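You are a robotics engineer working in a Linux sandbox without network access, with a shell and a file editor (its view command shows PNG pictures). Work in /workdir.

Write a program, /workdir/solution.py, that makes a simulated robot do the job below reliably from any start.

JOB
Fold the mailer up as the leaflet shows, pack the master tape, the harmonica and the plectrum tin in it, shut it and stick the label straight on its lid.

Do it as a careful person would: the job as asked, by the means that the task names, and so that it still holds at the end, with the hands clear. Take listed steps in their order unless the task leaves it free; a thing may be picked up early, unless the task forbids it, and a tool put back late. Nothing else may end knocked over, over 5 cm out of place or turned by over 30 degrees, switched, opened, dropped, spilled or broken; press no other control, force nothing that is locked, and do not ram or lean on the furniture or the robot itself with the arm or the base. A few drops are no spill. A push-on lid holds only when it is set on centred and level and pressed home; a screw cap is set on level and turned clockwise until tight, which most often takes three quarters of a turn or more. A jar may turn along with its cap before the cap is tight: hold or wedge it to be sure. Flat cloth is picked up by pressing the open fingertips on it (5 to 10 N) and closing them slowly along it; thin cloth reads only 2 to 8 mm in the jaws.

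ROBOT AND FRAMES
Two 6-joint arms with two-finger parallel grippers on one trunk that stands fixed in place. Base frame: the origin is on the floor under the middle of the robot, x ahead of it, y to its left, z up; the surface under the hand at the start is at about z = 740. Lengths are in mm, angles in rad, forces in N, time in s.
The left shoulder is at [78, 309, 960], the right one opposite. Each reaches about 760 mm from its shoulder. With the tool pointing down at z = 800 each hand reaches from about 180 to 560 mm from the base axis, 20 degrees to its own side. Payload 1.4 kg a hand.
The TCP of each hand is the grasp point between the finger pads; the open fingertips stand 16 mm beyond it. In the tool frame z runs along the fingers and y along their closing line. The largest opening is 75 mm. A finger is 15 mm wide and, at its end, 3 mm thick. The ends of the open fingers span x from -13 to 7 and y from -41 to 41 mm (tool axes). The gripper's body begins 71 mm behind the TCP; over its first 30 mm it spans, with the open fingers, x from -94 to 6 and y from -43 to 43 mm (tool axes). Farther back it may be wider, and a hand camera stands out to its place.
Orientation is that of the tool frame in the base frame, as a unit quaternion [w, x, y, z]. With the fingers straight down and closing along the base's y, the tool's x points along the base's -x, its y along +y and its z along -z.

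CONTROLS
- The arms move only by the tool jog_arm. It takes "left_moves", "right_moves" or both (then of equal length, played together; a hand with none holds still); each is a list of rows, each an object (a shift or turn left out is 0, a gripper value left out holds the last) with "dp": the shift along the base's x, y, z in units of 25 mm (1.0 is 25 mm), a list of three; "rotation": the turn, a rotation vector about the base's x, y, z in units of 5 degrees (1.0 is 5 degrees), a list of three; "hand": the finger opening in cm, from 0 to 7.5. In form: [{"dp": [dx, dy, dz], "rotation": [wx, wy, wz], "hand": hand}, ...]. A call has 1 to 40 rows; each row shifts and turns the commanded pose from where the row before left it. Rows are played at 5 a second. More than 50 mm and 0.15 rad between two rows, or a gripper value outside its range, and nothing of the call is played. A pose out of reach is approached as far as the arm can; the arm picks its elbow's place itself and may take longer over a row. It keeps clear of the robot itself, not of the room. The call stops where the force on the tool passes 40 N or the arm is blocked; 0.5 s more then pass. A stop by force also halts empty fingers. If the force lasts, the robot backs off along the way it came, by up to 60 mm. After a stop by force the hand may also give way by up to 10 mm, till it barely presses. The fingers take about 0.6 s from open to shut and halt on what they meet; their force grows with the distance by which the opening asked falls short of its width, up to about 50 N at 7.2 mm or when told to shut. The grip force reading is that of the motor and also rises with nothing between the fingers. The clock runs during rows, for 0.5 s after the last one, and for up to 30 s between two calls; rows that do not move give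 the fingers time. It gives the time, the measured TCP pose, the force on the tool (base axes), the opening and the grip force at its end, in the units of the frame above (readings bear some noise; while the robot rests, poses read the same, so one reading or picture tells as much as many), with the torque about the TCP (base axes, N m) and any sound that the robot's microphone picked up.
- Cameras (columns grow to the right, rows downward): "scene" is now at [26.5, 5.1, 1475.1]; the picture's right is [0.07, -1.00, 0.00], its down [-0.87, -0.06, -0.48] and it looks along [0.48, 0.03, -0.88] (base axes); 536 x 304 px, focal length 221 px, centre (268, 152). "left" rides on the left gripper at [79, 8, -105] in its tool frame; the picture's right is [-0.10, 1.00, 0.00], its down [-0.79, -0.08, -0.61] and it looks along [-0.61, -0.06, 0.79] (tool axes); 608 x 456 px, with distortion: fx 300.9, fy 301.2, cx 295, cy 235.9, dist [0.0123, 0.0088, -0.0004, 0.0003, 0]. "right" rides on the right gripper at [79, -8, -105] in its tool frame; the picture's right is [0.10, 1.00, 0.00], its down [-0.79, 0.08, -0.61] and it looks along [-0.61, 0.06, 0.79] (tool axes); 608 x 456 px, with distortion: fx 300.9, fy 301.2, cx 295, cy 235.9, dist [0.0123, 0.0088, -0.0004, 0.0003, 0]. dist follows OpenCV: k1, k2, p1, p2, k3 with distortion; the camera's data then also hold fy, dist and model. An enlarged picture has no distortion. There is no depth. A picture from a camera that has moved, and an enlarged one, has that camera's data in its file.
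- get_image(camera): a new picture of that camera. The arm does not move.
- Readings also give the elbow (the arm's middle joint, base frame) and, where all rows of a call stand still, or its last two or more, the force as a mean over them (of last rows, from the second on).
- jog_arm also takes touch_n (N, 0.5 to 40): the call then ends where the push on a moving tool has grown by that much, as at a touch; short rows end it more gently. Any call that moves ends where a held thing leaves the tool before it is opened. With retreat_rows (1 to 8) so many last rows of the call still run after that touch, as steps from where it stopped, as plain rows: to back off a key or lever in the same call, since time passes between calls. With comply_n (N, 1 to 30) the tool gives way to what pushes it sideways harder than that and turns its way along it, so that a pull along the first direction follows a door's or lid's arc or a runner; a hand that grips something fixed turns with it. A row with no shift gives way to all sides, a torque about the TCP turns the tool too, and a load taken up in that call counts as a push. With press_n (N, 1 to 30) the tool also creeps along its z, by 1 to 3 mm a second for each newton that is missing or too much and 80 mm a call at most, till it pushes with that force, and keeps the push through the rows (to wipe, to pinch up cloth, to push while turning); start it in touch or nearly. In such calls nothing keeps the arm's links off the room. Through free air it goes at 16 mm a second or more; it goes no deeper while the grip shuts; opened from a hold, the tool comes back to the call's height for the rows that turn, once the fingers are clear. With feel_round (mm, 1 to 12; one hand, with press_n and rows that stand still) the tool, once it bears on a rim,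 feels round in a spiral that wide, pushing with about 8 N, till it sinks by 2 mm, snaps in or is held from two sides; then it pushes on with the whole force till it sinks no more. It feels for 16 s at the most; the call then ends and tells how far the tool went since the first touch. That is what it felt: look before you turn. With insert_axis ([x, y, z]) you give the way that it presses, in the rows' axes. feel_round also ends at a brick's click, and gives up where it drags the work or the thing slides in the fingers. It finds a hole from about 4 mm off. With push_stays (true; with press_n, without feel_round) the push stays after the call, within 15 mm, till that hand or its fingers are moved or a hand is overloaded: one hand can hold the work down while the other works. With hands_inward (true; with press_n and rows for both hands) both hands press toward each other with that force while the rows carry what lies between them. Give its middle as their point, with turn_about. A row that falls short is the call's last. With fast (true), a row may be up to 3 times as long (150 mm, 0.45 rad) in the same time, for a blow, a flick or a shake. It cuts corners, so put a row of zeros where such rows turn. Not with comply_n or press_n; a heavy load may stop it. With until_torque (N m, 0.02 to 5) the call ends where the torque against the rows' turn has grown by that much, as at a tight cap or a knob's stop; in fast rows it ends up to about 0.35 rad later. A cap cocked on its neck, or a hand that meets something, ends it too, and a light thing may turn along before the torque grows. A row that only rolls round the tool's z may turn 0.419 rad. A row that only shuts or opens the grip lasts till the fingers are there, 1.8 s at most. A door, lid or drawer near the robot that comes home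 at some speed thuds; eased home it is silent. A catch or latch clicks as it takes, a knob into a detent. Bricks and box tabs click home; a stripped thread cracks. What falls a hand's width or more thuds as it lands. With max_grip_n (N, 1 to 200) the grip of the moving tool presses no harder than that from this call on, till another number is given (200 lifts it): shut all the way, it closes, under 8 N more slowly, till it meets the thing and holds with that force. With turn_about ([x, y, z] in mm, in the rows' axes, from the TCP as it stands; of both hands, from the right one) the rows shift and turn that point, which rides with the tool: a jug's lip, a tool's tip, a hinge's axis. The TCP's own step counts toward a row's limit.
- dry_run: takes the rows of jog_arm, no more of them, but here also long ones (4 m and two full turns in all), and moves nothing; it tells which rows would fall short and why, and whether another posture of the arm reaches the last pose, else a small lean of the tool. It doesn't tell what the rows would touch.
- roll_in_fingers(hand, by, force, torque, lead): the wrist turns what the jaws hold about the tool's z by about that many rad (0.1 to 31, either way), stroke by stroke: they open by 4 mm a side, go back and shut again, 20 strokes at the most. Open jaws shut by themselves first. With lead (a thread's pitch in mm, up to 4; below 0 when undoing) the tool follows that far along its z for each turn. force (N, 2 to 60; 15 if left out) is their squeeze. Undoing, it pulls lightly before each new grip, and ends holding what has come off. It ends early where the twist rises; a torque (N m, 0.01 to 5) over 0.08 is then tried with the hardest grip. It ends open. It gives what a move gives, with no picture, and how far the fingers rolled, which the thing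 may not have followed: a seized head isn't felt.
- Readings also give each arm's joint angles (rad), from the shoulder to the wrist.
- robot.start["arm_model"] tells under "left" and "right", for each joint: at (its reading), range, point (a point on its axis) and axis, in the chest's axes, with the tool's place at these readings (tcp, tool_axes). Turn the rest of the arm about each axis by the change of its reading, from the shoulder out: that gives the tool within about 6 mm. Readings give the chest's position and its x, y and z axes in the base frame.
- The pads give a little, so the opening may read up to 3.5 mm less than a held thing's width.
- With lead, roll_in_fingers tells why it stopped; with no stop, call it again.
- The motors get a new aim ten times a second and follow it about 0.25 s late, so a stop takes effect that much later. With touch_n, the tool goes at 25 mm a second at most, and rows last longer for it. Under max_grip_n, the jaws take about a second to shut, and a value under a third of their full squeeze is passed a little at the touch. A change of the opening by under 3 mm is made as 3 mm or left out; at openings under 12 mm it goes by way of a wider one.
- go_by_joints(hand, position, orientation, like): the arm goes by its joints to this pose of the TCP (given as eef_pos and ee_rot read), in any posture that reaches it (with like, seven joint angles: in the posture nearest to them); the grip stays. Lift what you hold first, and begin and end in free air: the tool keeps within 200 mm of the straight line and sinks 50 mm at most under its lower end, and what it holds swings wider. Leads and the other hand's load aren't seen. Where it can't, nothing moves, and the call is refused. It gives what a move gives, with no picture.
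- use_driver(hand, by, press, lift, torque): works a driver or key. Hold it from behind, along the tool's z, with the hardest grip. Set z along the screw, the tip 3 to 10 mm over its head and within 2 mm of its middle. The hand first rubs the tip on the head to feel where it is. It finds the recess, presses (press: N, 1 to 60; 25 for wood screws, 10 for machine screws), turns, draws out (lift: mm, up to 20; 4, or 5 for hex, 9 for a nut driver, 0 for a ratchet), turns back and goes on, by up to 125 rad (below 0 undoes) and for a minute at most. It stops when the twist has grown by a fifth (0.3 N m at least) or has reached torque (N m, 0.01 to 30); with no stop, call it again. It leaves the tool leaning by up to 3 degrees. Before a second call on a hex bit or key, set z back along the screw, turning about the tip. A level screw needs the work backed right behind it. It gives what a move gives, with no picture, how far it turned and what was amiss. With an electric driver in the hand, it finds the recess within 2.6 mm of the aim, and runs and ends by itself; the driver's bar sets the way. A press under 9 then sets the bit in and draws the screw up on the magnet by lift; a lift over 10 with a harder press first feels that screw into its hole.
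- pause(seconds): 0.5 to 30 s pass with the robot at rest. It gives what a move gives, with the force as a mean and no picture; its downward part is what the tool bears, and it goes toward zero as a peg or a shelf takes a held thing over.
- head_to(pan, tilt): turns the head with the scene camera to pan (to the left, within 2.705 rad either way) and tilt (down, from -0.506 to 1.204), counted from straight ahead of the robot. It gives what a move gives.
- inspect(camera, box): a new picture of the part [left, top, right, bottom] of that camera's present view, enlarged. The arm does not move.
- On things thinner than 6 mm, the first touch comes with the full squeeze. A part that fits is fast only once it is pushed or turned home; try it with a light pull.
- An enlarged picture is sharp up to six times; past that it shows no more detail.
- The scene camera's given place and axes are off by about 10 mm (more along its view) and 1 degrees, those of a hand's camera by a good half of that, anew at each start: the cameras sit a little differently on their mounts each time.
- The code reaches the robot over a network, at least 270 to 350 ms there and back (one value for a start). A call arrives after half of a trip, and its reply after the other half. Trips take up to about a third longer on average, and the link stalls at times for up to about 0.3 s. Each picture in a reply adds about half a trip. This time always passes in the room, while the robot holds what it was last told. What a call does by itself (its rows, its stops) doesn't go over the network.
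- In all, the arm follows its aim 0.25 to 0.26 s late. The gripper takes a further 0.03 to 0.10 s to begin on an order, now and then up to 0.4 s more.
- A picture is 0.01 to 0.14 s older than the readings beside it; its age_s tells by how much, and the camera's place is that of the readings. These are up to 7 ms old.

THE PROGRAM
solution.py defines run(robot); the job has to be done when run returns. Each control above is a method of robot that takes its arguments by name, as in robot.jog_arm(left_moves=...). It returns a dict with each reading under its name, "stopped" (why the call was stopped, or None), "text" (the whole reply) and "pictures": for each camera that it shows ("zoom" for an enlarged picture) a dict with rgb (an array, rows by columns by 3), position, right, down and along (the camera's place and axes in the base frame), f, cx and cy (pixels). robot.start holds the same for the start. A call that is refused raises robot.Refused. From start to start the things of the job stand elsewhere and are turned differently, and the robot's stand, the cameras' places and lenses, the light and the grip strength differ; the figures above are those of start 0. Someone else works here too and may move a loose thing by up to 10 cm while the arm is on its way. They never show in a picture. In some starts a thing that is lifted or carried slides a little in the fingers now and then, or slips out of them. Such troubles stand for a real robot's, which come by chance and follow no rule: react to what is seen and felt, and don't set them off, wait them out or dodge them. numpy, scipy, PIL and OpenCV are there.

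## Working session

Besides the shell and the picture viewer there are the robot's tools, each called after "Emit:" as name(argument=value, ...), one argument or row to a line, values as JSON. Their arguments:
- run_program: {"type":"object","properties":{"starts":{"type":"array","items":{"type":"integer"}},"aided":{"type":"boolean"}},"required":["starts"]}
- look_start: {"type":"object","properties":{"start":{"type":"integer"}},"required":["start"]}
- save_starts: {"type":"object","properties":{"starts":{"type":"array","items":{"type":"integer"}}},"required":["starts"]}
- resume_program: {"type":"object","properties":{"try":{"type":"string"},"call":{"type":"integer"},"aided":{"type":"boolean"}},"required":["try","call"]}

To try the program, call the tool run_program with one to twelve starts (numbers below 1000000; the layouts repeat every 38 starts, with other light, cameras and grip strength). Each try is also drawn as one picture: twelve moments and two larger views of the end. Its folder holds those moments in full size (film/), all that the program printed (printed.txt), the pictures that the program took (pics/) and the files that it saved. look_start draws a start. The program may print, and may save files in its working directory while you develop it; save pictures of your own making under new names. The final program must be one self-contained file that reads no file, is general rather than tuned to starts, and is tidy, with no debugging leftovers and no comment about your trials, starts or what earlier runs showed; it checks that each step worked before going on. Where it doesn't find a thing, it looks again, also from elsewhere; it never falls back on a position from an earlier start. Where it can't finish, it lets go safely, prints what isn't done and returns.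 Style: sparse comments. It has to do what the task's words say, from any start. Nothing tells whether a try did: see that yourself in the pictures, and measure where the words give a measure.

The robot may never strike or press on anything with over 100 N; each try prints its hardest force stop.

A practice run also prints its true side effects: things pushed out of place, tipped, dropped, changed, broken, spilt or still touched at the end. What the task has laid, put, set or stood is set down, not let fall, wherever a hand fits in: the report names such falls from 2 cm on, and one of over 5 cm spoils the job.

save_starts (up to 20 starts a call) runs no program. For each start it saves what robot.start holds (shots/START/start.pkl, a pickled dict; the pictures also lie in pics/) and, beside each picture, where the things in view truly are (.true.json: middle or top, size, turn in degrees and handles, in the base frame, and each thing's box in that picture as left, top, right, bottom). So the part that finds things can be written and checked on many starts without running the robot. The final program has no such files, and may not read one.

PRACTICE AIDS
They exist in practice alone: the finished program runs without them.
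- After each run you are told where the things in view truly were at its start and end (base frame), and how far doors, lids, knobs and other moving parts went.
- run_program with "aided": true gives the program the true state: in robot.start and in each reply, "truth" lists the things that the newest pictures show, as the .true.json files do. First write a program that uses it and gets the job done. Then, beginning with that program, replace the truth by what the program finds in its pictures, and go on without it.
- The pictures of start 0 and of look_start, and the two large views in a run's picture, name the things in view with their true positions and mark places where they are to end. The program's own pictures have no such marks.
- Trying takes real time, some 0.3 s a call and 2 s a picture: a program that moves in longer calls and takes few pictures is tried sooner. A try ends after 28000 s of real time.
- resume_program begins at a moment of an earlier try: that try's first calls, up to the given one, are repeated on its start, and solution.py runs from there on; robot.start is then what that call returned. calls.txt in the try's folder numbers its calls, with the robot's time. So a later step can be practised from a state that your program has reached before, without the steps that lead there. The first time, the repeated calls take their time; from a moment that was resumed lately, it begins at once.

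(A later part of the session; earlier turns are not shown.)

View /workdir/view/a.png

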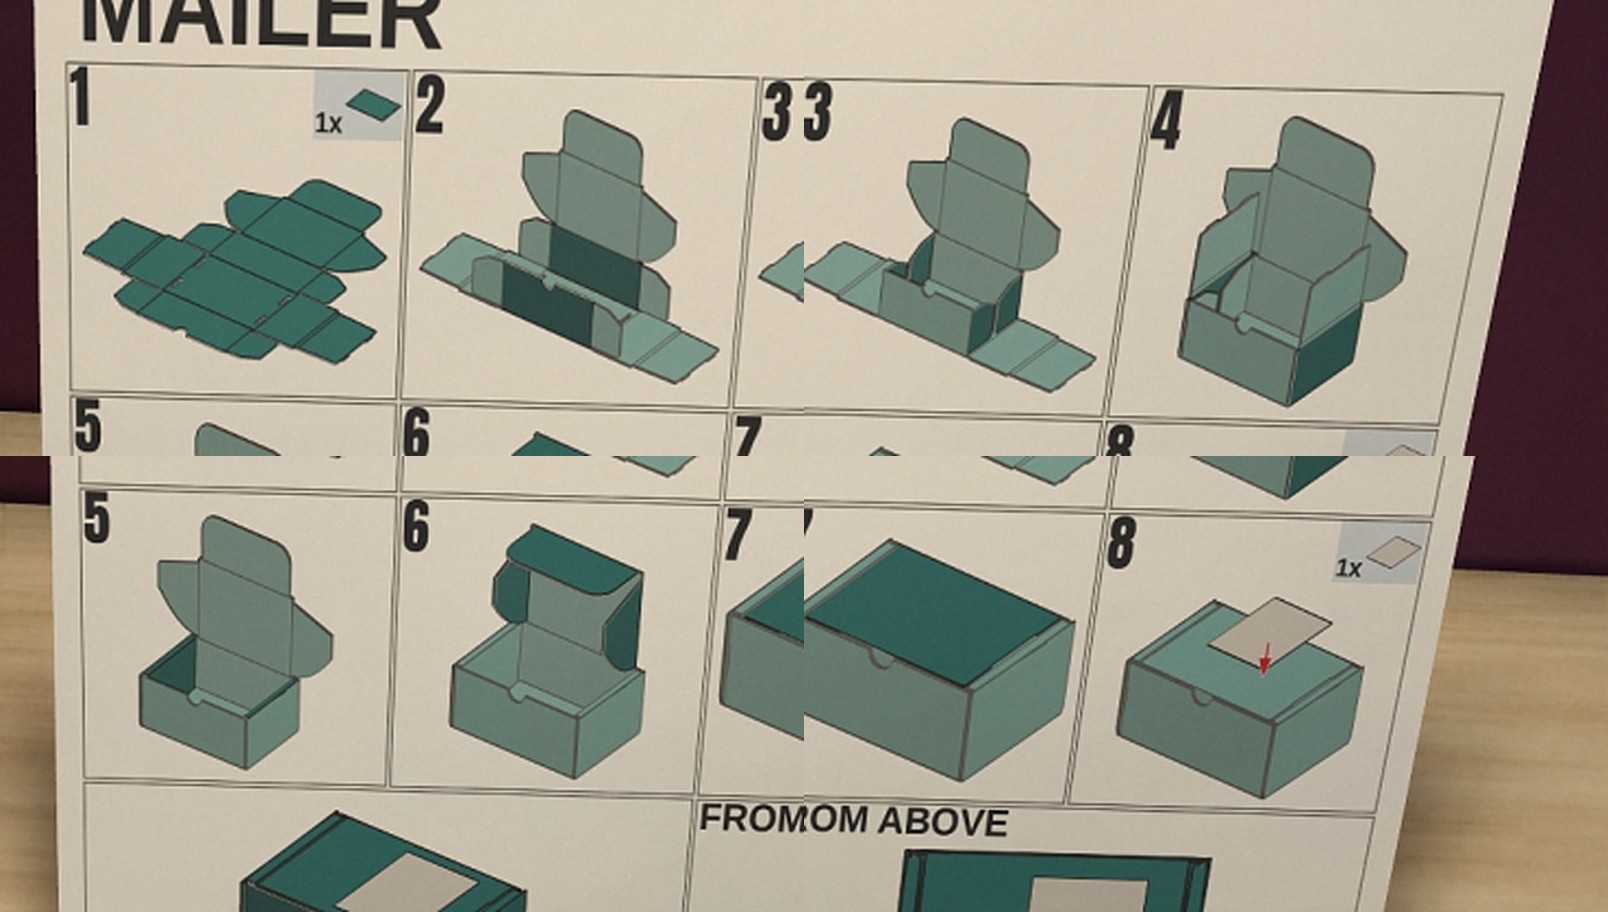

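View /workdir/view/b.png

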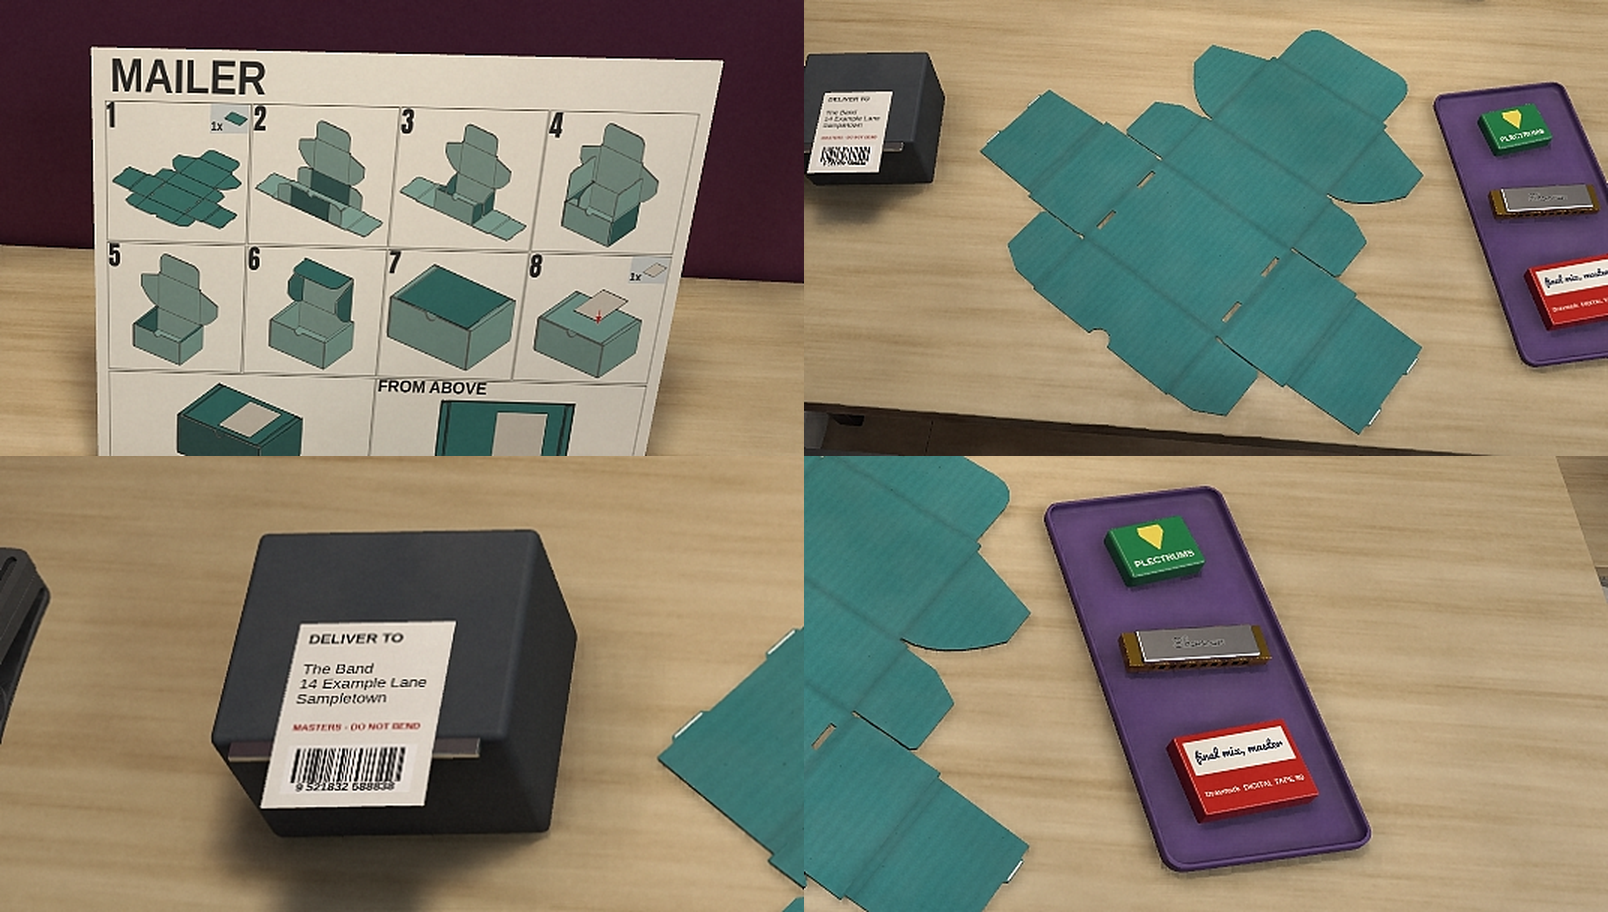

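```bash
cd /workdir; python3 - <<'EOF'
from PIL import Image, ImageDraw
import pickle
for part in range(2):
    im=Image.new('RGB',(1600,1250))
    for k in range(20):
        s=part*20+k
        d=pickle.load(open(f'shots/{s}/start.pkl','rb'))
        p=Image.fromarray(d['pictures']['scene']['rgb']).crop((68,0,468,250))
        ImageDraw.Draw(p).text((3,3),str(s),fill='yellow')
        im.paste(p,((k%4)*400,(k//4)*250))
    im.save(f'view/m{part}.png')
import json,glob,numpy as np
# collect all parts in mailer frame
P={}
for s in range(38):
    T={}
    for f in glob.glob(f'shots/{s}/pics/*.true.json'):
        for t in json.load(open(f))['things']: T[t['name']]=t
    m=T['mailer']; a=np.radians(m['yaw']); R=np.array([[np.cos(a),np.sin(a),0],[-np.sin(a),np.cos(a),0],[0,0,1]])
    c=np.array(m['centre']); c[2]=740
    for n,t in T.items():
        if n.startswith('mailer ') and 'pivot' in t:
            P.setdefault(n,[]).append(np.r_[R@(np.array(t['centre'])-c),R@(np.array(t['pivot'])-c),R@np.array(t['axis']), R@(np.array(t.get('handles',[[0,0,0]])[0])-c) if 'handles' in t else [np.nan]*3, t['shut_open']])
        if n=='mailer inside': P.setdefault(n,[]).append(R@(np.array(t['top'])-c))
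np.set_printoptions(precision=1,suppress=True,linewidth=200)
for n,v in sorted(P.items()): print(n,len(v),np.mean(v,0),np.nanmax(np.std(v,0)))
EOF
```

```text
mailer back wall 24 [-0.  92.3  1.  -0.  56.4  1.   1.  -0.   0.   nan  nan  nan 90.   0. ] 0.676757048589851
mailer front wall 26 [  0.1 -91.7   1.   -0.  -56.5   1.   -1.    0.    0.    nan   nan   nan  90.    0. ] 0.5725852640324767
mailer inside 38 [0. 4. 3.] 0.4456552069423762
mailer left back ear 18 [-105.2   90.8    1.   -79.9   92.9    1.     0.     1.     0.  -124.4   86.9    1.    90.     0. ] 0.7382444842752999
mailer left front ear 29 [-105.1  -90.7    1.   -79.8  -92.8    1.    -0.     1.     0.  -124.4  -86.9    1.    90.     0. ] 0.7824183596379998
mailer left inner wall 25 [-196.1   -0.     1.  -161.1   -0.     1.     0.     1.     0.  -223.4   -0.     1.    90.     0. ] 1.3347950383425822
mailer left lid wing 13 [ -98.   182.5    1.   -71.6  180.9    1.     0.     1.     0.  -125.8  193.1    1.    90.     0. ] 0.8644061569469601
mailer left outer wall 29 [-119.1   -0.2    1.   -83.3    0.1    1.    -0.     1.     0.     nan    nan    nan   90.     0. ] 0.655270026043239
mailer left wall top 31 [-157.8   -0.2    1.  -154.2   -0.2    1.    -0.     1.     0.     nan    nan    nan   90.     0. ] 0.9248872674615842
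mailer lid 10 [  0.3 182.4   1.    0.1 127.2   1.    1.   -0.    0.    nan   nan   nan  90.    0. ] 0.866683638833761
mailer right back ear 16 [105.1  90.7   1.   79.8  92.7   1.   -0.   -1.    0.  124.4  86.9   1.   90.    0. ] 0.6949691302457491
mailer right front ear 26 [105.3 -90.6   1.   80.  -92.7   1.   -0.   -1.    0.  124.6 -86.6   1.   90.    0. ] 0.6400915586102527
mailer right inner wall 24 [196.2   0.3   1.  161.1   0.3   1.    0.   -1.    0.  223.3   0.3   1.   90.    0. ] 0.9422793102759256
mailer right lid wing 9 [ 98.7 181.8   1.   72.1 180.7   1.   -0.   -1.    0.  126.2 192.5   1.   90.    0. ] 0.9393875632354328
mailer right outer wall 21 [119.    0.2   1.   83.4   0.2   1.   -0.   -1.    0.    nan   nan   nan  90.    0. ] 0.5864707825742752
mailer right wall top 19 [158.    0.2   1.  154.4   0.2   1.    0.   -1.    0.    nan   nan   nan  90.    0. ] 0.6813430065591994
mailer tuck flap 10 [  0.5 269.1   1.    0.5 237.2   1.    1.   -0.    0.    0.6 293.1   1.   90.    0. ] 1.1471611286712946
```

View /workdir/view/m0.png

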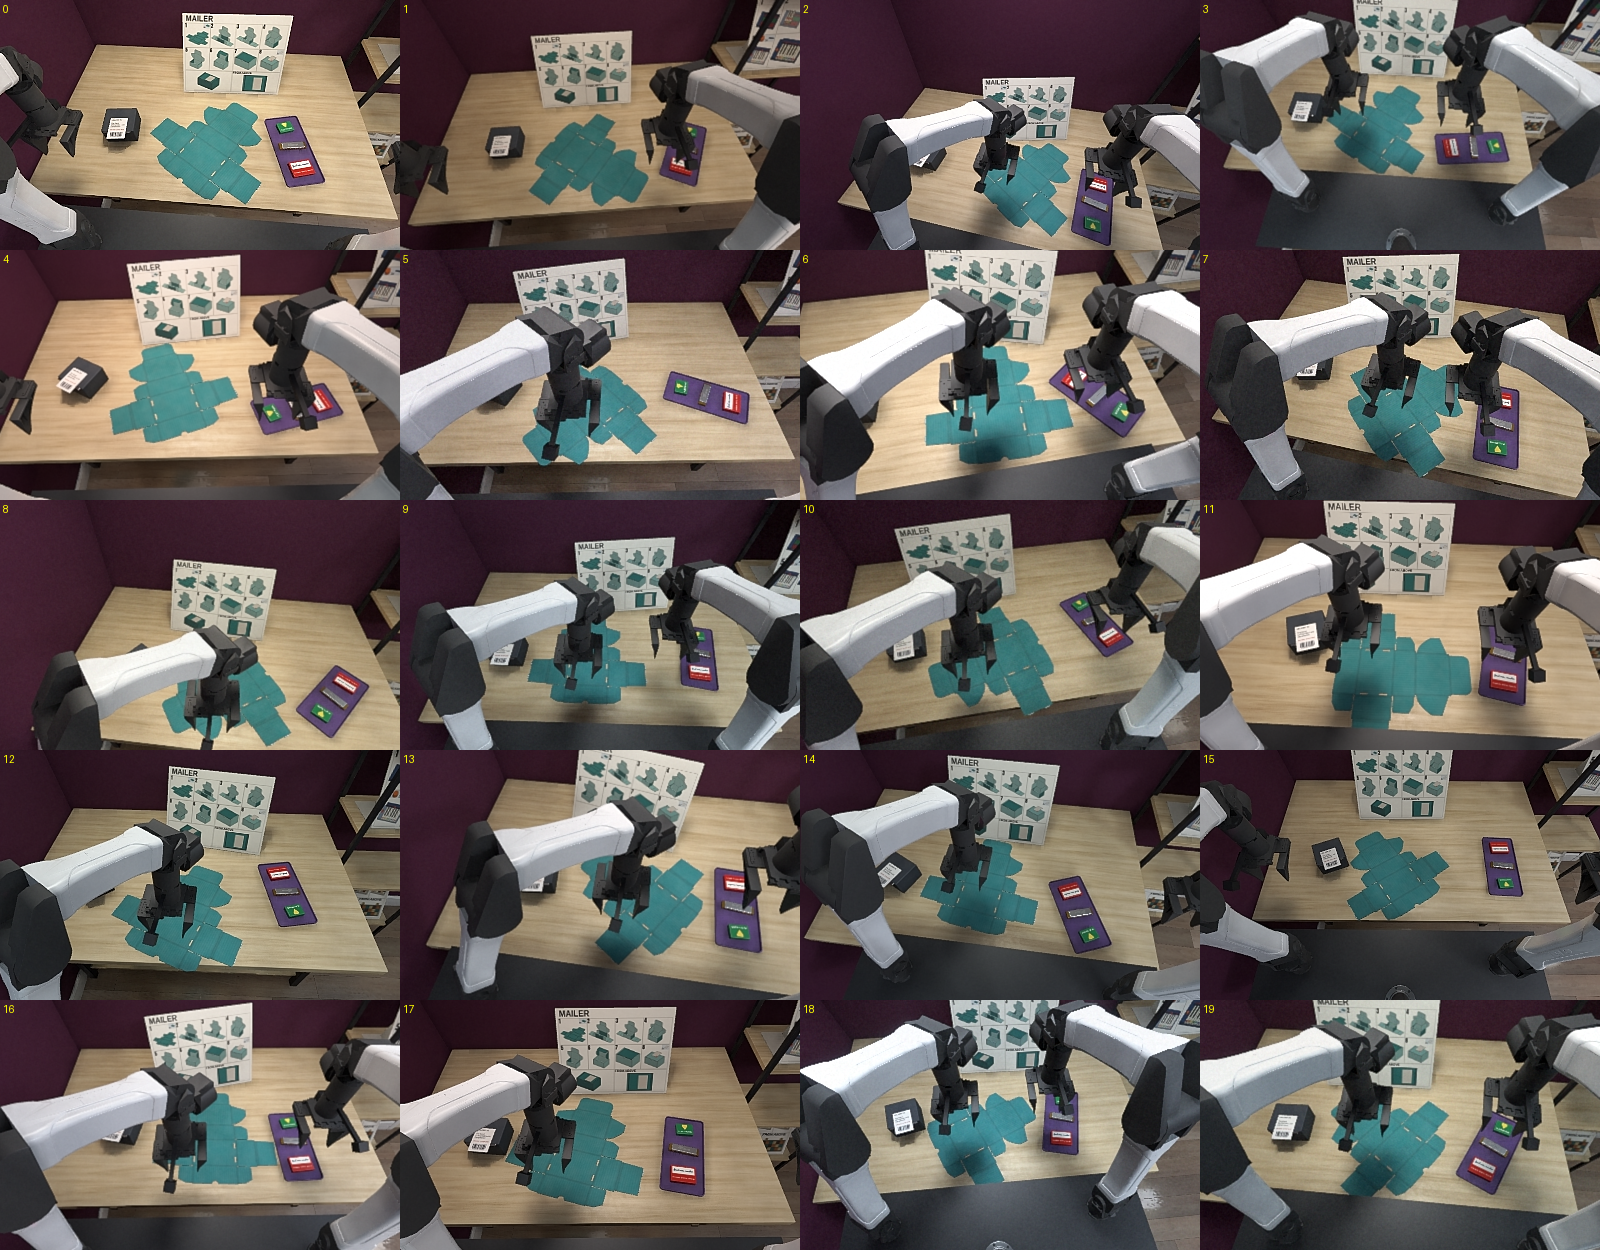

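View /workdir/view/m1.png

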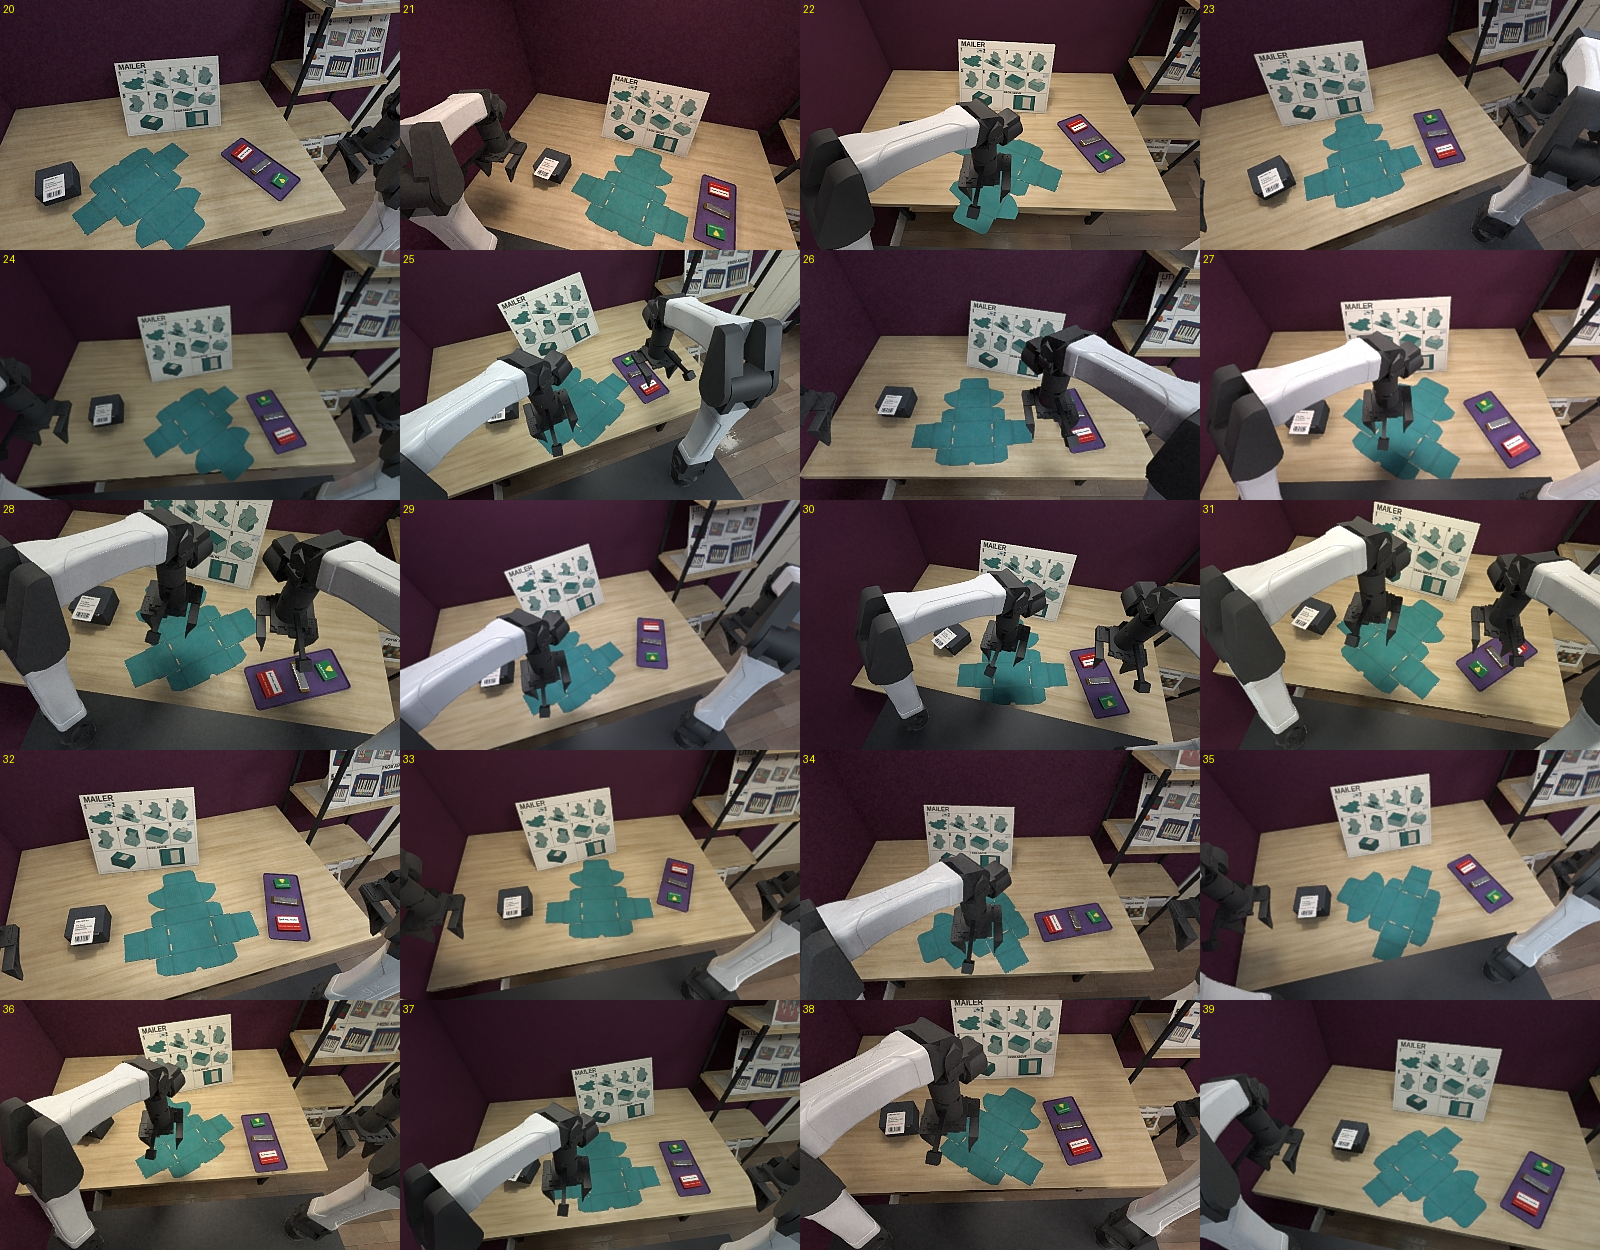

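```bash
cd /workdir; python3 -V; pip list 2>/dev/null | head -40; python3 - <<'EOF'
import pickle,numpy as np
from scipy.spatial.transform import Rotation as Ro
np.set_printoptions(precision=3,suppress=True,linewidth=200)
# bring the model to zero angles
for s in (0,1,5):
  d=pickle.load(open(f'shots/{s}/start.pkl','rb'))
  for h in ('left','right'):
    m=d['arm_model'][h]
    P=np.array(m['point']);A=np.array(m['axis']);q=np.array(m['at']);t=np.array(m['tcp']);R=np.array(m['tool_axes']).T
    z=np.array([0,0,0,np.pi/2,np.pi/2,np.pi/2,0])
    for i in range(7):
        if i==2: continue
        r=Ro.from_rotvec(A[i]/np.linalg.norm(A[i])*(z[i]-q[i])).as_matrix()
        for j in range(i+1,7):
            P[j]=P[i]+r@(P[j]-P[i]);A[j]=r@A[j]
        t=P[i]+r@(t-P[i]);R=r@R
    print(s,h,P.round(1).tolist(),A.round(2).tolist(),t.round(1),R.round(3).tolist())
for s in range(0,40,3):
  d=pickle.load(open(f'shots/{s}/start.pkl','rb'))
  out=[]
  for h in ('left','right'):
    w=d[h+'_ee_rot'];R=Ro.from_quat([*w[1:],w[0]]).as_matrix();p=d['pictures'][h]
    out+=[(R.T@(p['position']-np.array(d[h+'_eef_pos']))).round(1),(R.T@p['along']).round(3),p['f']]
  p=d['pictures']['scene']
  print(s,*out,p['f'],p['position'],d['head pan, tilt'],d['chest position'])
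EOF
```

```text
Python 3.13.15
0 left [[60.0, 300.0, -40.9], [80.0, 300.0, 0.0], [80.0, 300.0, 0.0], [79.9, 300.0, 264.0], [325.0, 300.0, 324.0], [364.5, 300.0, 250.0], [325.0, 300.0, 214.7]] [[0.0, 0.0, -1.0], [-0.0, 1.0, 0.0], [0.0, 0.0, 0.0], [-0.0, 1.0, -0.0], [-0.0, 1.0, -0.0], [1.0, 0.0, 0.0], [0.0, 0.0, 1.0]] [281.  300.   83.7] [[-1.0, 0.0, -0.0], [-0.0, 1.0, -0.0], [0.0, -0.0, -1.0]]
0 right [[60.0, -300.0, -40.9], [80.0, -299.9, 0.0], [80.0, -299.9, 0.0], [80.0, -300.0, 264.0], [325.0, -300.0, 324.0], [364.5, -299.9, 250.0], [325.0, -300.0, 214.7]] [[0.0, 0.0, 1.0], [-0.0, 1.0, 0.0], [0.0, 0.0, 0.0], [-0.0, 1.0, -0.0], [-0.0, 1.0, -0.0], [-1.0, -0.0, 0.0], [-0.0, -0.0, -1.0]] [ 281.  -300.    83.7] [[-1.0, 0.0, -0.0], [0.0, 1.0, -0.0], [0.0, -0.0, -1.0]]
1 left [[60.0, 300.0, -40.9], [80.0, 300.0, -0.0], [80.0, 300.0, -0.0], [80.0, 300.0, 264.0], [325.0, 300.0, 324.1], [364.5, 300.0, 250.0], [325.0, 300.1, 214.7]] [[0.0, 0.0, -1.0], [-0.0, 1.0, 0.0], [0.0, 0.0, 0.0], [-0.0, 1.0, 0.0], [-0.0, 1.0, 0.0], [1.0, 0.0, -0.0], [-0.0, 0.0, 1.0]] [281.  300.   83.7] [[-1.0, -0.0, 0.0], [-0.0, 1.0, -0.0], [-0.0, -0.0, -1.0]]
1 right [[60.0, -300.0, -40.9], [80.0, -300.0, 0.0], [80.0, -300.0, 0.0], [80.1, -300.0, 264.0], [325.0, -299.9, 323.9], [364.5, -300.0, 250.0], [325.0, -299.9, 214.6]] [[0.0, 0.0, 1.0], [-0.0, 1.0, 0.0], [0.0, 0.0, 0.0], [-0.0, 1.0, -0.0], [-0.0, 1.0, -0.0], [-1.0, -0.0, 0.0], [-0.0, -0.0, -1.0]] [ 281.  -300.    83.6] [[-1.0, -0.0, -0.0], [-0.0, 1.0, -0.0], [0.0, 0.0, -1.0]]
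5 left [[60.0, 300.0, -40.9], [80.0, 300.0, 0.0], [80.0, 300.0, 0.0], [80.0, 300.0, 264.0], [325.0, 300.0, 324.0], [364.5, 300.0, 250.0], [325.0, 300.0, 214.7]] [[0.0, 0.0, -1.0], [0.0, 1.0, 0.0], [0.0, 0.0, 0.0], [0.0, 1.0, 0.0], [0.0, 1.0, 0.0], [1.0, -0.0, -0.0], [-0.0, 0.0, 1.0]] [281.  300.   83.7] [[-1.0, 0.0, 0.0], [0.0, 1.0, -0.0], [-0.0, 0.0, -1.0]]
5 right [[60.0, -300.0, -40.9], [80.0, -300.0, 0.0], [80.0, -300.0, 0.0], [80.0, -299.9, 264.0], [325.0, -300.0, 324.0], [364.5, -300.0, 250.0], [325.0, -300.0, 214.7]] [[0.0, 0.0, 1.0], [-0.0, 1.0, 0.0], [0.0, 0.0, 0.0], [-0.0, 1.0, -0.0], [-0.0, 1.0, -0.0], [-1.0, -0.0, 0.0], [0.0, -0.0, -1.0]] [ 281.  -300.    83.7] [[-1.0, -0.0, 0.0], [-0.0, 1.0, -0.0], [0.0, 0.0, -1.0]]
0 [  79.2    7.8 -103.7] [-0.61  -0.059  0.79 ] 300.9 [  78.9   -7.8 -105.8] [-0.609  0.06   0.791] 300.9 220.7 [  26.5    5.1 1475.1] [0.07, 1.066] [0.2, 0.1, 960.0]
3 [  78.9    7.9 -103.5] [-0.608 -0.061  0.791] 300.9 [  79.    -8.1 -105.6] [-0.608  0.06   0.791] 300.9 186.8 [  15.3    2.7 1466.1] [0.045, 1.201] [-0.0, 0.1, 959.7]
6 [  79.5    7.4 -103.6] [-0.609 -0.06   0.791] 300.9 [  79.2   -8.  -105.5] [-0.608  0.059  0.792] 300.9 251.7 [  23.8  -11.4 1473.4] [-0.162, 1.091] [0.1, -0.1, 960.0]
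9 [  79.3    7.8 -103.8] [-0.61 -0.06  0.79] 300.9 [  79.5   -7.6 -105.3] [-0.611  0.061  0.789] 300.9 204.5 [  30.5    2.9 1478.7] [0.038, 1.018] [-0.0, 0.1, 960.0]
12 [  79.2    7.8 -103.3] [-0.608 -0.062  0.792] 300.9 [  79.    -8.2 -105.3] [-0.607  0.059  0.792] 300.9 245.5 [  37.1    3.9 1486.2] [0.047, 0.923] [-0.1, -0.0, 960.0]
15 [  79.2    7.6 -103.6] [-0.61  -0.059  0.791] 300.9 [  79.4   -7.9 -105.7] [-0.611  0.059  0.79 ] 300.9 189.9 [  15.3    1.4 1466.1] [0.023, 1.201] [-0.0, 0.2, 960.0]
18 [  79.5    7.8 -104. ] [-0.61 -0.06  0.79] 300.9 [  79.1   -7.3 -105.4] [-0.61  0.06  0.79] 300.9 201.1 [  15.    -6.3 1466.1] [-0.103, 1.201] [-0.0, 0.2, 960.0]
21 [  79.     7.6 -104.2] [-0.609 -0.059  0.791] 300.9 [  78.8   -8.1 -105.2] [-0.61   0.059  0.79 ] 300.9 204.4 [  37.3   20.7 1489.5] [0.244, 0.885] [0.1, -0.1, 960.0]
24 [  78.9    7.6 -103.6] [-0.608 -0.059  0.791] 300.9 [  78.8   -7.9 -105.5] [-0.609  0.06   0.791] 300.9 195.7 [  34.6   -5.2 1483.3] [-0.065, 0.96] [-0.0, 0.0, 959.9]
27 [  79.5    7.7 -103.5] [-0.61  -0.057  0.79 ] 300.9 [  78.9   -7.4 -105.5] [-0.609  0.061  0.79 ] 300.9 212.6 [  31.4   -2.4 1479.6] [-0.03, 1.005] [-0.1, -0.1, 959.9]
30 [  79.8    8.  -103.4] [-0.61 -0.06  0.79] 300.9 [  78.9   -7.8 -105.7] [-0.609  0.059  0.791] 300.9 184.7 [  24.6   16.1 1474.8] [0.225, 1.07] [0.1, 0.1, 959.8]
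33 [  79.3    7.6 -103.1] [-0.61  -0.059  0.79 ] 300.9 [  79.4   -7.5 -105.7] [-0.609  0.06   0.791] 300.9 190.7 [  28.5  -12.9 1477.9] [-0.171, 1.028] [-0.0, 0.1, 959.9]
36 [  79.2    7.7 -103.4] [-0.609 -0.058  0.791] 300.9 [  79.8   -7.2 -105.7] [-0.61   0.059  0.79 ] 300.9 190.4 [  24.6   -6.3 1473.5] [-0.089, 1.089] [0.3, 0.1, 960.0]
39 [  79.4    7.6 -103.7] [-0.609 -0.06   0.791] 300.9 [  79.6   -7.7 -105.4] [-0.609  0.061  0.791] 300.9 222.4 [  32.    16.3 1482.1] [0.206, 0.976] [-0.1, -0.0, 960.2]
```

```bash
cd /workdir; cat > kin.py <<'EOF'
import numpy as np
from scipy.spatial.transform import Rotation as Rot

SIDE = {'left': 1, 'right': -1}
Q_LOW = np.array([-2.583, -1.536, 0.035, -1.536, 0.035, -2.059])
Q_HIGH = np.array([3.019, 2.059, 3.054, 1.536, 3.107, 2.059])


def unit(v):
    v = np.asarray(v, float)
    return v / np.linalg.norm(v)


def rot(axis, deg):
    return Rot.from_rotvec(unit(axis) * np.radians(deg)).as_matrix()


def rx(a):
    c, s = np.cos(a), np.sin(a)
    return np.array([[1, 0, 0], [0, c, -s], [0, s, c]])


def ry(a):
    c, s = np.cos(a), np.sin(a)
    return np.array([[c, 0, s], [0, 1, 0], [-s, 0, c]])


def rz(a):
    c, s = np.cos(a), np.sin(a)
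    return np.array([[c, -s, 0], [s, c, 0], [0, 0, 1]])


def pose(p, R=None):
    T = np.eye(4)
    T[:3, 3] = p
    if R is not None:
        T[:3, :3] = R
    return T


def apply(T, p):
    return np.asarray(p, float) @ T[:3, :3].T + T[:3, 3]


def inv(T):
    return pose(-T[:3, :3].T @ T[:3, 3], T[:3, :3].T)


def rotvec(R):
    return Rot.from_matrix(R).as_rotvec()


def turn(v):
    return Rot.from_rotvec(v).as_matrix()


def tool_axes(z, x):
    z = unit(z)
    x = unit(np.asarray(x, float) - z * np.dot(x, z))
    return np.column_stack([x, np.cross(z, x), z])


def chain(hand, q):
    """Joint points, joint axes and the tool pose for six joint angles."""
    s = SIDE[hand]
    steps = [((60, 300 * s, 960), rz, -s * q[0], (0, 0, -s)),
             ((20, 0, 0), ry, q[1], (0, 1, 0)),
             ((0, 0, 264), ry, q[2] - np.pi / 2, (0, 1, 0)),
             ((245, 0, 60), ry, q[3] - np.pi / 2, (0, 1, 0)),
             ((0, 0, -74), rx, s * (q[4] - np.pi / 2), (s, 0, 0)),
             ((0, 0, -35.3), rz, s * q[5], (0, 0, s))]
    p, R, points, axes = np.zeros(3), np.eye(3), [], []
    for shift, f, angle, axis in steps:
        p = p + R @ shift
        R = R @ f(angle)
        points.append(p)
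        axes.append(R @ axis)
    return np.array(points), np.array(axes), pose(p + R @ (-44, 0, -131), R @ np.diag([-1., 1, -1]))


def ik(hand, T):
    """Joint angles for a tool pose and the margin (rad) to the nearest limit."""
    s = SIDE[hand]
    w = apply(T, (-44, 0, -166.3)) - (60, 300 * s, 960)
    heading = np.arctan2(w[1], w[0])
    M = rz(-heading) @ T[:3, :3] @ np.diag([-1., 1, -1])
    pitch, yaw, roll = np.arctan2(M[0, 2], M[2, 2]), -np.arcsin(np.clip(M[1, 2], -1, 1)), np.arctan2(M[1, 0], M[1, 1])
    a, b = np.hypot(w[0], w[1]) - 20 + 74 * np.sin(pitch), w[2] + 74 * np.cos(pitch)
    fore, d = np.hypot(245, 60), np.hypot(a, b)
    c = (d * d - 264 ** 2 - fore ** 2) / (2 * 264 * fore)
    bend = np.arccos(np.clip(c, -1, 1))
    q1 = np.arctan2(a, b) - np.arctan2(fore * np.sin(bend), 264 + fore * np.cos(bend))
    q2 = bend + np.arctan2(60, 245)
    q = np.array([-s * heading, q1, q2, pitch + np.pi - q1 - q2, np.pi / 2 + s * yaw, s * roll])
    return q, min((q - Q_LOW).min(), (Q_HIGH - q).min(), bend if c < 1 else 1 - c)
EOF
python3 - <<'EOF'
from kin import *
import pickle
for s in (0,1,5,8):
  d=pickle.load(open(f'shots/{s}/start.pkl','rb'))
  for h in SIDE:
    q=np.delete(d[h+'_joint angles'],2)
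    T=chain(h,q)[2]; w=d[h+'_ee_rot']
    print(T[:3,3].round(1),d[h+'_eef_pos'],np.degrees(rotvec(T[:3,:3]@Rot.from_quat([*w[1:],w[0]]).as_matrix().T)).round(2),(ik(h,T)[0]-q).round(4))
q=np.array([.3,.5,1.4,.4,.7,-1.]);
for h in SIDE: print(ik(h,chain(h,q)[2]))
EOF
cat > solution.py <<'EOF'
import time, sys, os
sys.path.insert(0,'/workdir')
print(os.getcwd(), os.listdir('.'))
from kin import *
def meas(r,h):
    w=r[h+'_ee_rot']; return pose(r[h+'_eef_pos'],Rot.from_quat([*w[1:],w[0]]).as_matrix())
def rows(A,B,n,hand=None):
    dp=(B[:3,3]-A[:3,3])/n/25; w=np.degrees(rotvec(B[:3,:3]@A[:3,:3].T))/n/5
    return [dict(dp=dp.tolist(),rotation=w.tolist(),**({} if hand is None else {'hand':hand})) for _ in range(n)]
def run(robot):
    r=robot.start
    L=pose([380,60,900],tool_axes([0,0,-1],[-1,0,0])); Rr=pose([380,-200,950],tool_axes([0,0,-1],[0,-1,0]))
    t=time.time()
    r=robot.jog_arm(left_moves=rows(meas(r,'left'),L,15),right_moves=rows(meas(r,'right'),Rr,15))
    print('real',time.time()-t); print(r['text']); print(r.keys(), r['pictures'].keys())
    for k in range(3):
        t=time.time()
        r=robot.jog_arm(left_moves=[{}]*3)
        print('real',time.time()-t, r['time'],r['left_eef_pos'],r['right_eef_pos'])
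    for k in range(3):
        t=time.time()
        r=robot.jog_arm(left_moves=[{'dp':[0,0,0.04]}]*3)
        print('real',time.time()-t, r['time'],r['left_eef_pos'],r['right_eef_pos'])
    t=time.time(); r=robot.pause(seconds=10); print('real',time.time()-t, r['text'])
    t=time.time(); r=robot.get_image(camera='left'); print('real',time.time()-t, r['text'],r.keys()); print([x['name'] for x in r.get('truth',[])])
    t=time.time(); r=robot.dry_run(left_moves=[{'dp':[10,0,0]}]); print('real',time.time()-t, r['text'])
    t=time.time(); r=robot.head_to(pan=0,tilt=1.1); print('real',time.time()-t, r['text'],r['pictures'].keys())
EOF
```

```text
[281.4 427.8 953.6] [281.7, 428.0, 953.6] [-0.01 -0.01  0.11] [-0.  0. -0.  0.  0.  0.]
[ 236.8 -491.   974. ] [236.8, -491.3, 973.9] [ 0.09  0.08 -0.  ] [ 0.  0. -0.  0.  0.  0.]
[287.2 428.6 954.4] [287.2, 428.7, 954.6] [-0.04  0.02  0.06] [ 0.  0.  0. -0.  0.  0.]
[ 339.  -205.7  955.1] [338.9, -205.7, 954.9] [-0.01 -0.01 -0.06] [0. 0. 0. 0. 0. 0.]
[ 261.9   73.3 1007. ] [261.5, 73.7, 1006.8] [-0.18 -0.02  0.06] [ 0. -0.  0. -0.  0.  0.]
[ 225.2 -504.7  989.2] [225.4, -504.2, 989.0] [0.02 0.07 0.06] [-0.  0. -0.  0.  0. -0.]
[272.2   7.  956.8] [272.4, 7.1, 957.1] [0.04 0.   0.  ] [ 0. -0.  0. -0.  0.  0.]
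[ 192.9 -518.4  997.1] [193.0, -518.2, 996.8] [-0.11  0.04 -0.12] [ 0. -0.  0. -0.  0. -0.]
(array([ 0.3,  0.5,  1.4,  0.4,  0.7, -1. ]), np.float64(0.6649999999999998))
(array([ 0.3,  0.5,  1.4,  0.4,  0.7, -1. ]), np.float64(0.6649999999999998))
```

Emit:
run_program(
  starts=[0],
  aided=true,
)

```text
start 0: the program ran to its end; ended at 26 s after 11 calls; force stops 0; side effects: none; picture: runs/005_start0/film.png
truly, at the start (base frame, mm): mailer middle [412.0, 32.0, 741.0], turned -125.0 degrees; master tape middle [385.0, -328.0, 752.0], turned -75.0 degrees; mailer inside top [415.0, 30.0, 743.0], turned -125.0 degrees; harmonica middle [478.0, -308.0, 753.0], turned -82.0 degrees; plectrum tin middle [563.0, -289.0, 752.0], turned -72.0 degrees; label middle [466.0, 350.0, 815.0], turned -84.0 degrees; label feeder middle [504.0, 354.0, 777.0], turned -84.0 degrees; mailer left front ear middle [398.0, 171.0, 741.0], turned to -0.0 degrees (shut 90.0, open 0.0); purple post tray middle [470.0, -309.0, 746.0], turned -78.0 degrees; mailer left inner wall middle [524.0, 194.0, 741.0], turned to 0.0 degrees (shut 90.0, open 0.0); mailer left wall top middle [502.0, 162.0, 741.0], turned to 0.0 degrees (shut 90.0, open 0.0); mailer front wall middle [337.0, 85.0, 741.0], turned to 0.0 degrees (shut 90.0, open 0.0); mailer left outer wall middle [480.0, 130.0, 741.0], turned to -0.0 degrees (shut 90.0, open 0.0); mailer right inner wall middle [300.0, -129.0, 741.0], turned to 0.0 degrees (shut 90.0, open 0.0)
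truly, at the end (base frame, mm): mailer middle [412.0, 32.0, 741.0], turned -125.0 degrees; master tape middle [385.0, -328.0, 752.0], turned -75.0 degrees; mailer inside top [415.0, 30.0, 743.0], turned -125.0 degrees; harmonica middle [478.0, -308.0, 753.0], turned -82.0 degrees; plectrum tin middle [563.0, -289.0, 752.0], turned -72.0 degrees; label middle [466.0, 350.0, 815.0], turned -84.0 degrees; mailer front wall middle [337.0, 85.0, 741.0], turned to 0.0 degrees (shut 90.0, open 0.0); mailer left front ear middle [398.0, 171.0, 741.0], turned to -0.0 degrees (shut 90.0, open 0.0); mailer left outer wall middle [480.0, 130.0, 741.0], turned to -0.0 degrees (shut 90.0, open 0.0); mailer right front ear middle [278.0, -2.0, 741.0], turned to -0.0 degrees (shut 90.0, open 0.0); mailer back wall middle [488.0, -20.0, 741.0], turned to -0.0 degrees (shut 90.0, open 0.0); mailer right outer wall middle [344.0, -65.0, 741.0], turned to -0.0 degrees (shut 90.0, open 0.0); mailer left wall top middle [502.0, 162.0, 741.0], turned to 0.0 degrees (shut 90.0, open 0.0); mailer right inner wall middle [300.0, -129.0, 741.0], turned to 0.0 degrees (shut 90.0, open 0.0); mailer left back ear middle [547.0, 67.0, 741.0], turned to 0.0 degrees (shut 90.0, open 0.0); mailer right back ear middle [427.0, -106.0, 741.0], turned to 0.0 degrees (shut 90.0, open 0.0)
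truly, parts that move: mailer left front ear turns from 90 (shut) to 0 (open) degrees: -0 at the start, -0 to -0 on the way, -0 at the end; mailer left inner wall turns from 90 (shut) to 0 (open) degrees: 0 at the start, 0 to 0 on the way, 0 at the end; mailer left wall top turns from 90 (shut) to 0 (open) degrees: 0 at the start, 0 to 0 on the way, 0 at the end; mailer front wall turns from 90 (shut) to 0 (open) degrees: 0 at the start, 0 to 0 on the way, 0 at the end; mailer left outer wall turns from 90 (shut) to 0 (open) degrees: -0 at the start, -0 to -0 on the way, -0 at the end; mailer right inner wall turns from 90 (shut) to 0 (open) degrees: 0 at the start, 0 to 0 on the way, 0 at the end; mailer right front ear turns from 90 (shut) to 0 (open) degrees: -0 at the start, -0 to -0 on the way, -0 at the end; mailer back wall turns from 90 (shut) to 0 (open) degrees: -0 at the start, -0 to -0 on the way, -0 at the end
eal 1.258622169494629 8.1 [378.9, 60.1, 905.1] [372.7, -201.3, 949.0]
real 1.3043599128723145 9.5 [379.1, 60.8, 906.8] [372.8, -201.3, 949.0]
real 1.3700129985809326 11.0 [378.6, 60.5, 908.6] [372.9, -201.2, 949.1]
real 1.4645583629608154 12.4 [378.8, 61.1, 910.0] [373.2, -201.0, 949.1]
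real 7.599572420120239 time: 23.3
left_eef_pos: [379.2, 60.8, 910.4]
left_ee_rot: [0.002, 0.001, 1.0, -0.004]
left_wrist_force: [-3.4, 2.4, -0.5]
left_mean force: [-2.69, 1.87, -0.81]
left_ft_torque: [-0.01, -0.06, 0.02]
left_opening: 75.1
left_grip_force: 0.0
left_joint angles: [0.581, 0.658, 0.0, 1.223, 1.251, 1.564, 0.579]
left_elbow: [212.0, 199.8, 1168.9]
right_eef_pos: [373.7, -200.7, 949.6]
right_ee_rot: [0.002, -0.702, 0.712, 0.003]
right_wrist_force: [-1.6, -0.7, -1.0]
right_mean force: [-1.74, -0.86, -0.6]
right_ft_torque: [0.02, 0.04, -0.04]
right_opening: 75.1
right_grip_force: 0.0
right_joint angles: [0.424, 0.284, 0.0, 1.62, 1.237, 1.564, -1.134]
right_elbow: [146.0, -260.9, 1212.8]
chest position: [0.2, 0.1, 960.0]
chest axes: [[1.0, 0.0, 0.0], [0.0, 1.0, 0.0], [0.0, 0.0, 1.0]]
head pan, tilt: [0.07, 1.066]
real 1.3244361877441406 taken dict_keys(['stopped', 'text', 'taken', 'truth', 'pictures'])
['mailer', 'master tape', 'mailer inside', 'harmonica', 'plectrum tin', 'label', 'mailer front wall', 'mailer left front ear', 'mailer left outer wall', 'mailer right front ear', 'mailer back wall', 'mailer right outer wall', 'mailer left wall top', 'mailer right inner wall', 'mailer left back ear', 'mailer right back ear']
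real 0.4884316921234131 left hand would fall short: row 1 (row 1: joint 4 at its end (1 is at the shoulder); short by 182.0 mm and 0.0 rad; no clear posture reaches the last pose from here)
real 1.14382004737854 time: 25.6
left_eef_pos: [379.2, 60.7, 910.7]
left_ee_rot: [0.002, 0.001, 1.0, -0.004]
left_wrist_force: [-1.8, 0.2, -0.6]
left_ft_torque: [-0.01, -0.02, -0.02]
left_opening: 75.1
left_grip_force: 0.0
left_joint angles: [0.581, 0.658, 0.0, 1.223, 1.251, 1.566, 0.579]
left_elbow: [212.0, 199.8, 1168.9]
right_eef_pos: [373.9, -200.6, 949.7]
right_ee_rot: [0.002, -0.702, 0.712, 0.003]
right_wrist_force: [-1.8, -0.4, 0.1]
right_ft_torque: [0.03, 0.03, -0.06]
right_opening: 75.1
right_grip_force: 0.0
right_joint angles: [0.424, 0.284, 0.0, 1.618, 1.237, 1.564, -1.134]
right_elbow: [146.0, -260.9, 1212.8]
chest position: [0.2, 0.1, 960.0]
chest axes: [[1.0, 0.0, 0.0], [0.0, 1.0, 0.0], [0.0, 0.0, 1.0]]
head pan, tilt: [-0.002, 1.1] dict_keys([])
```

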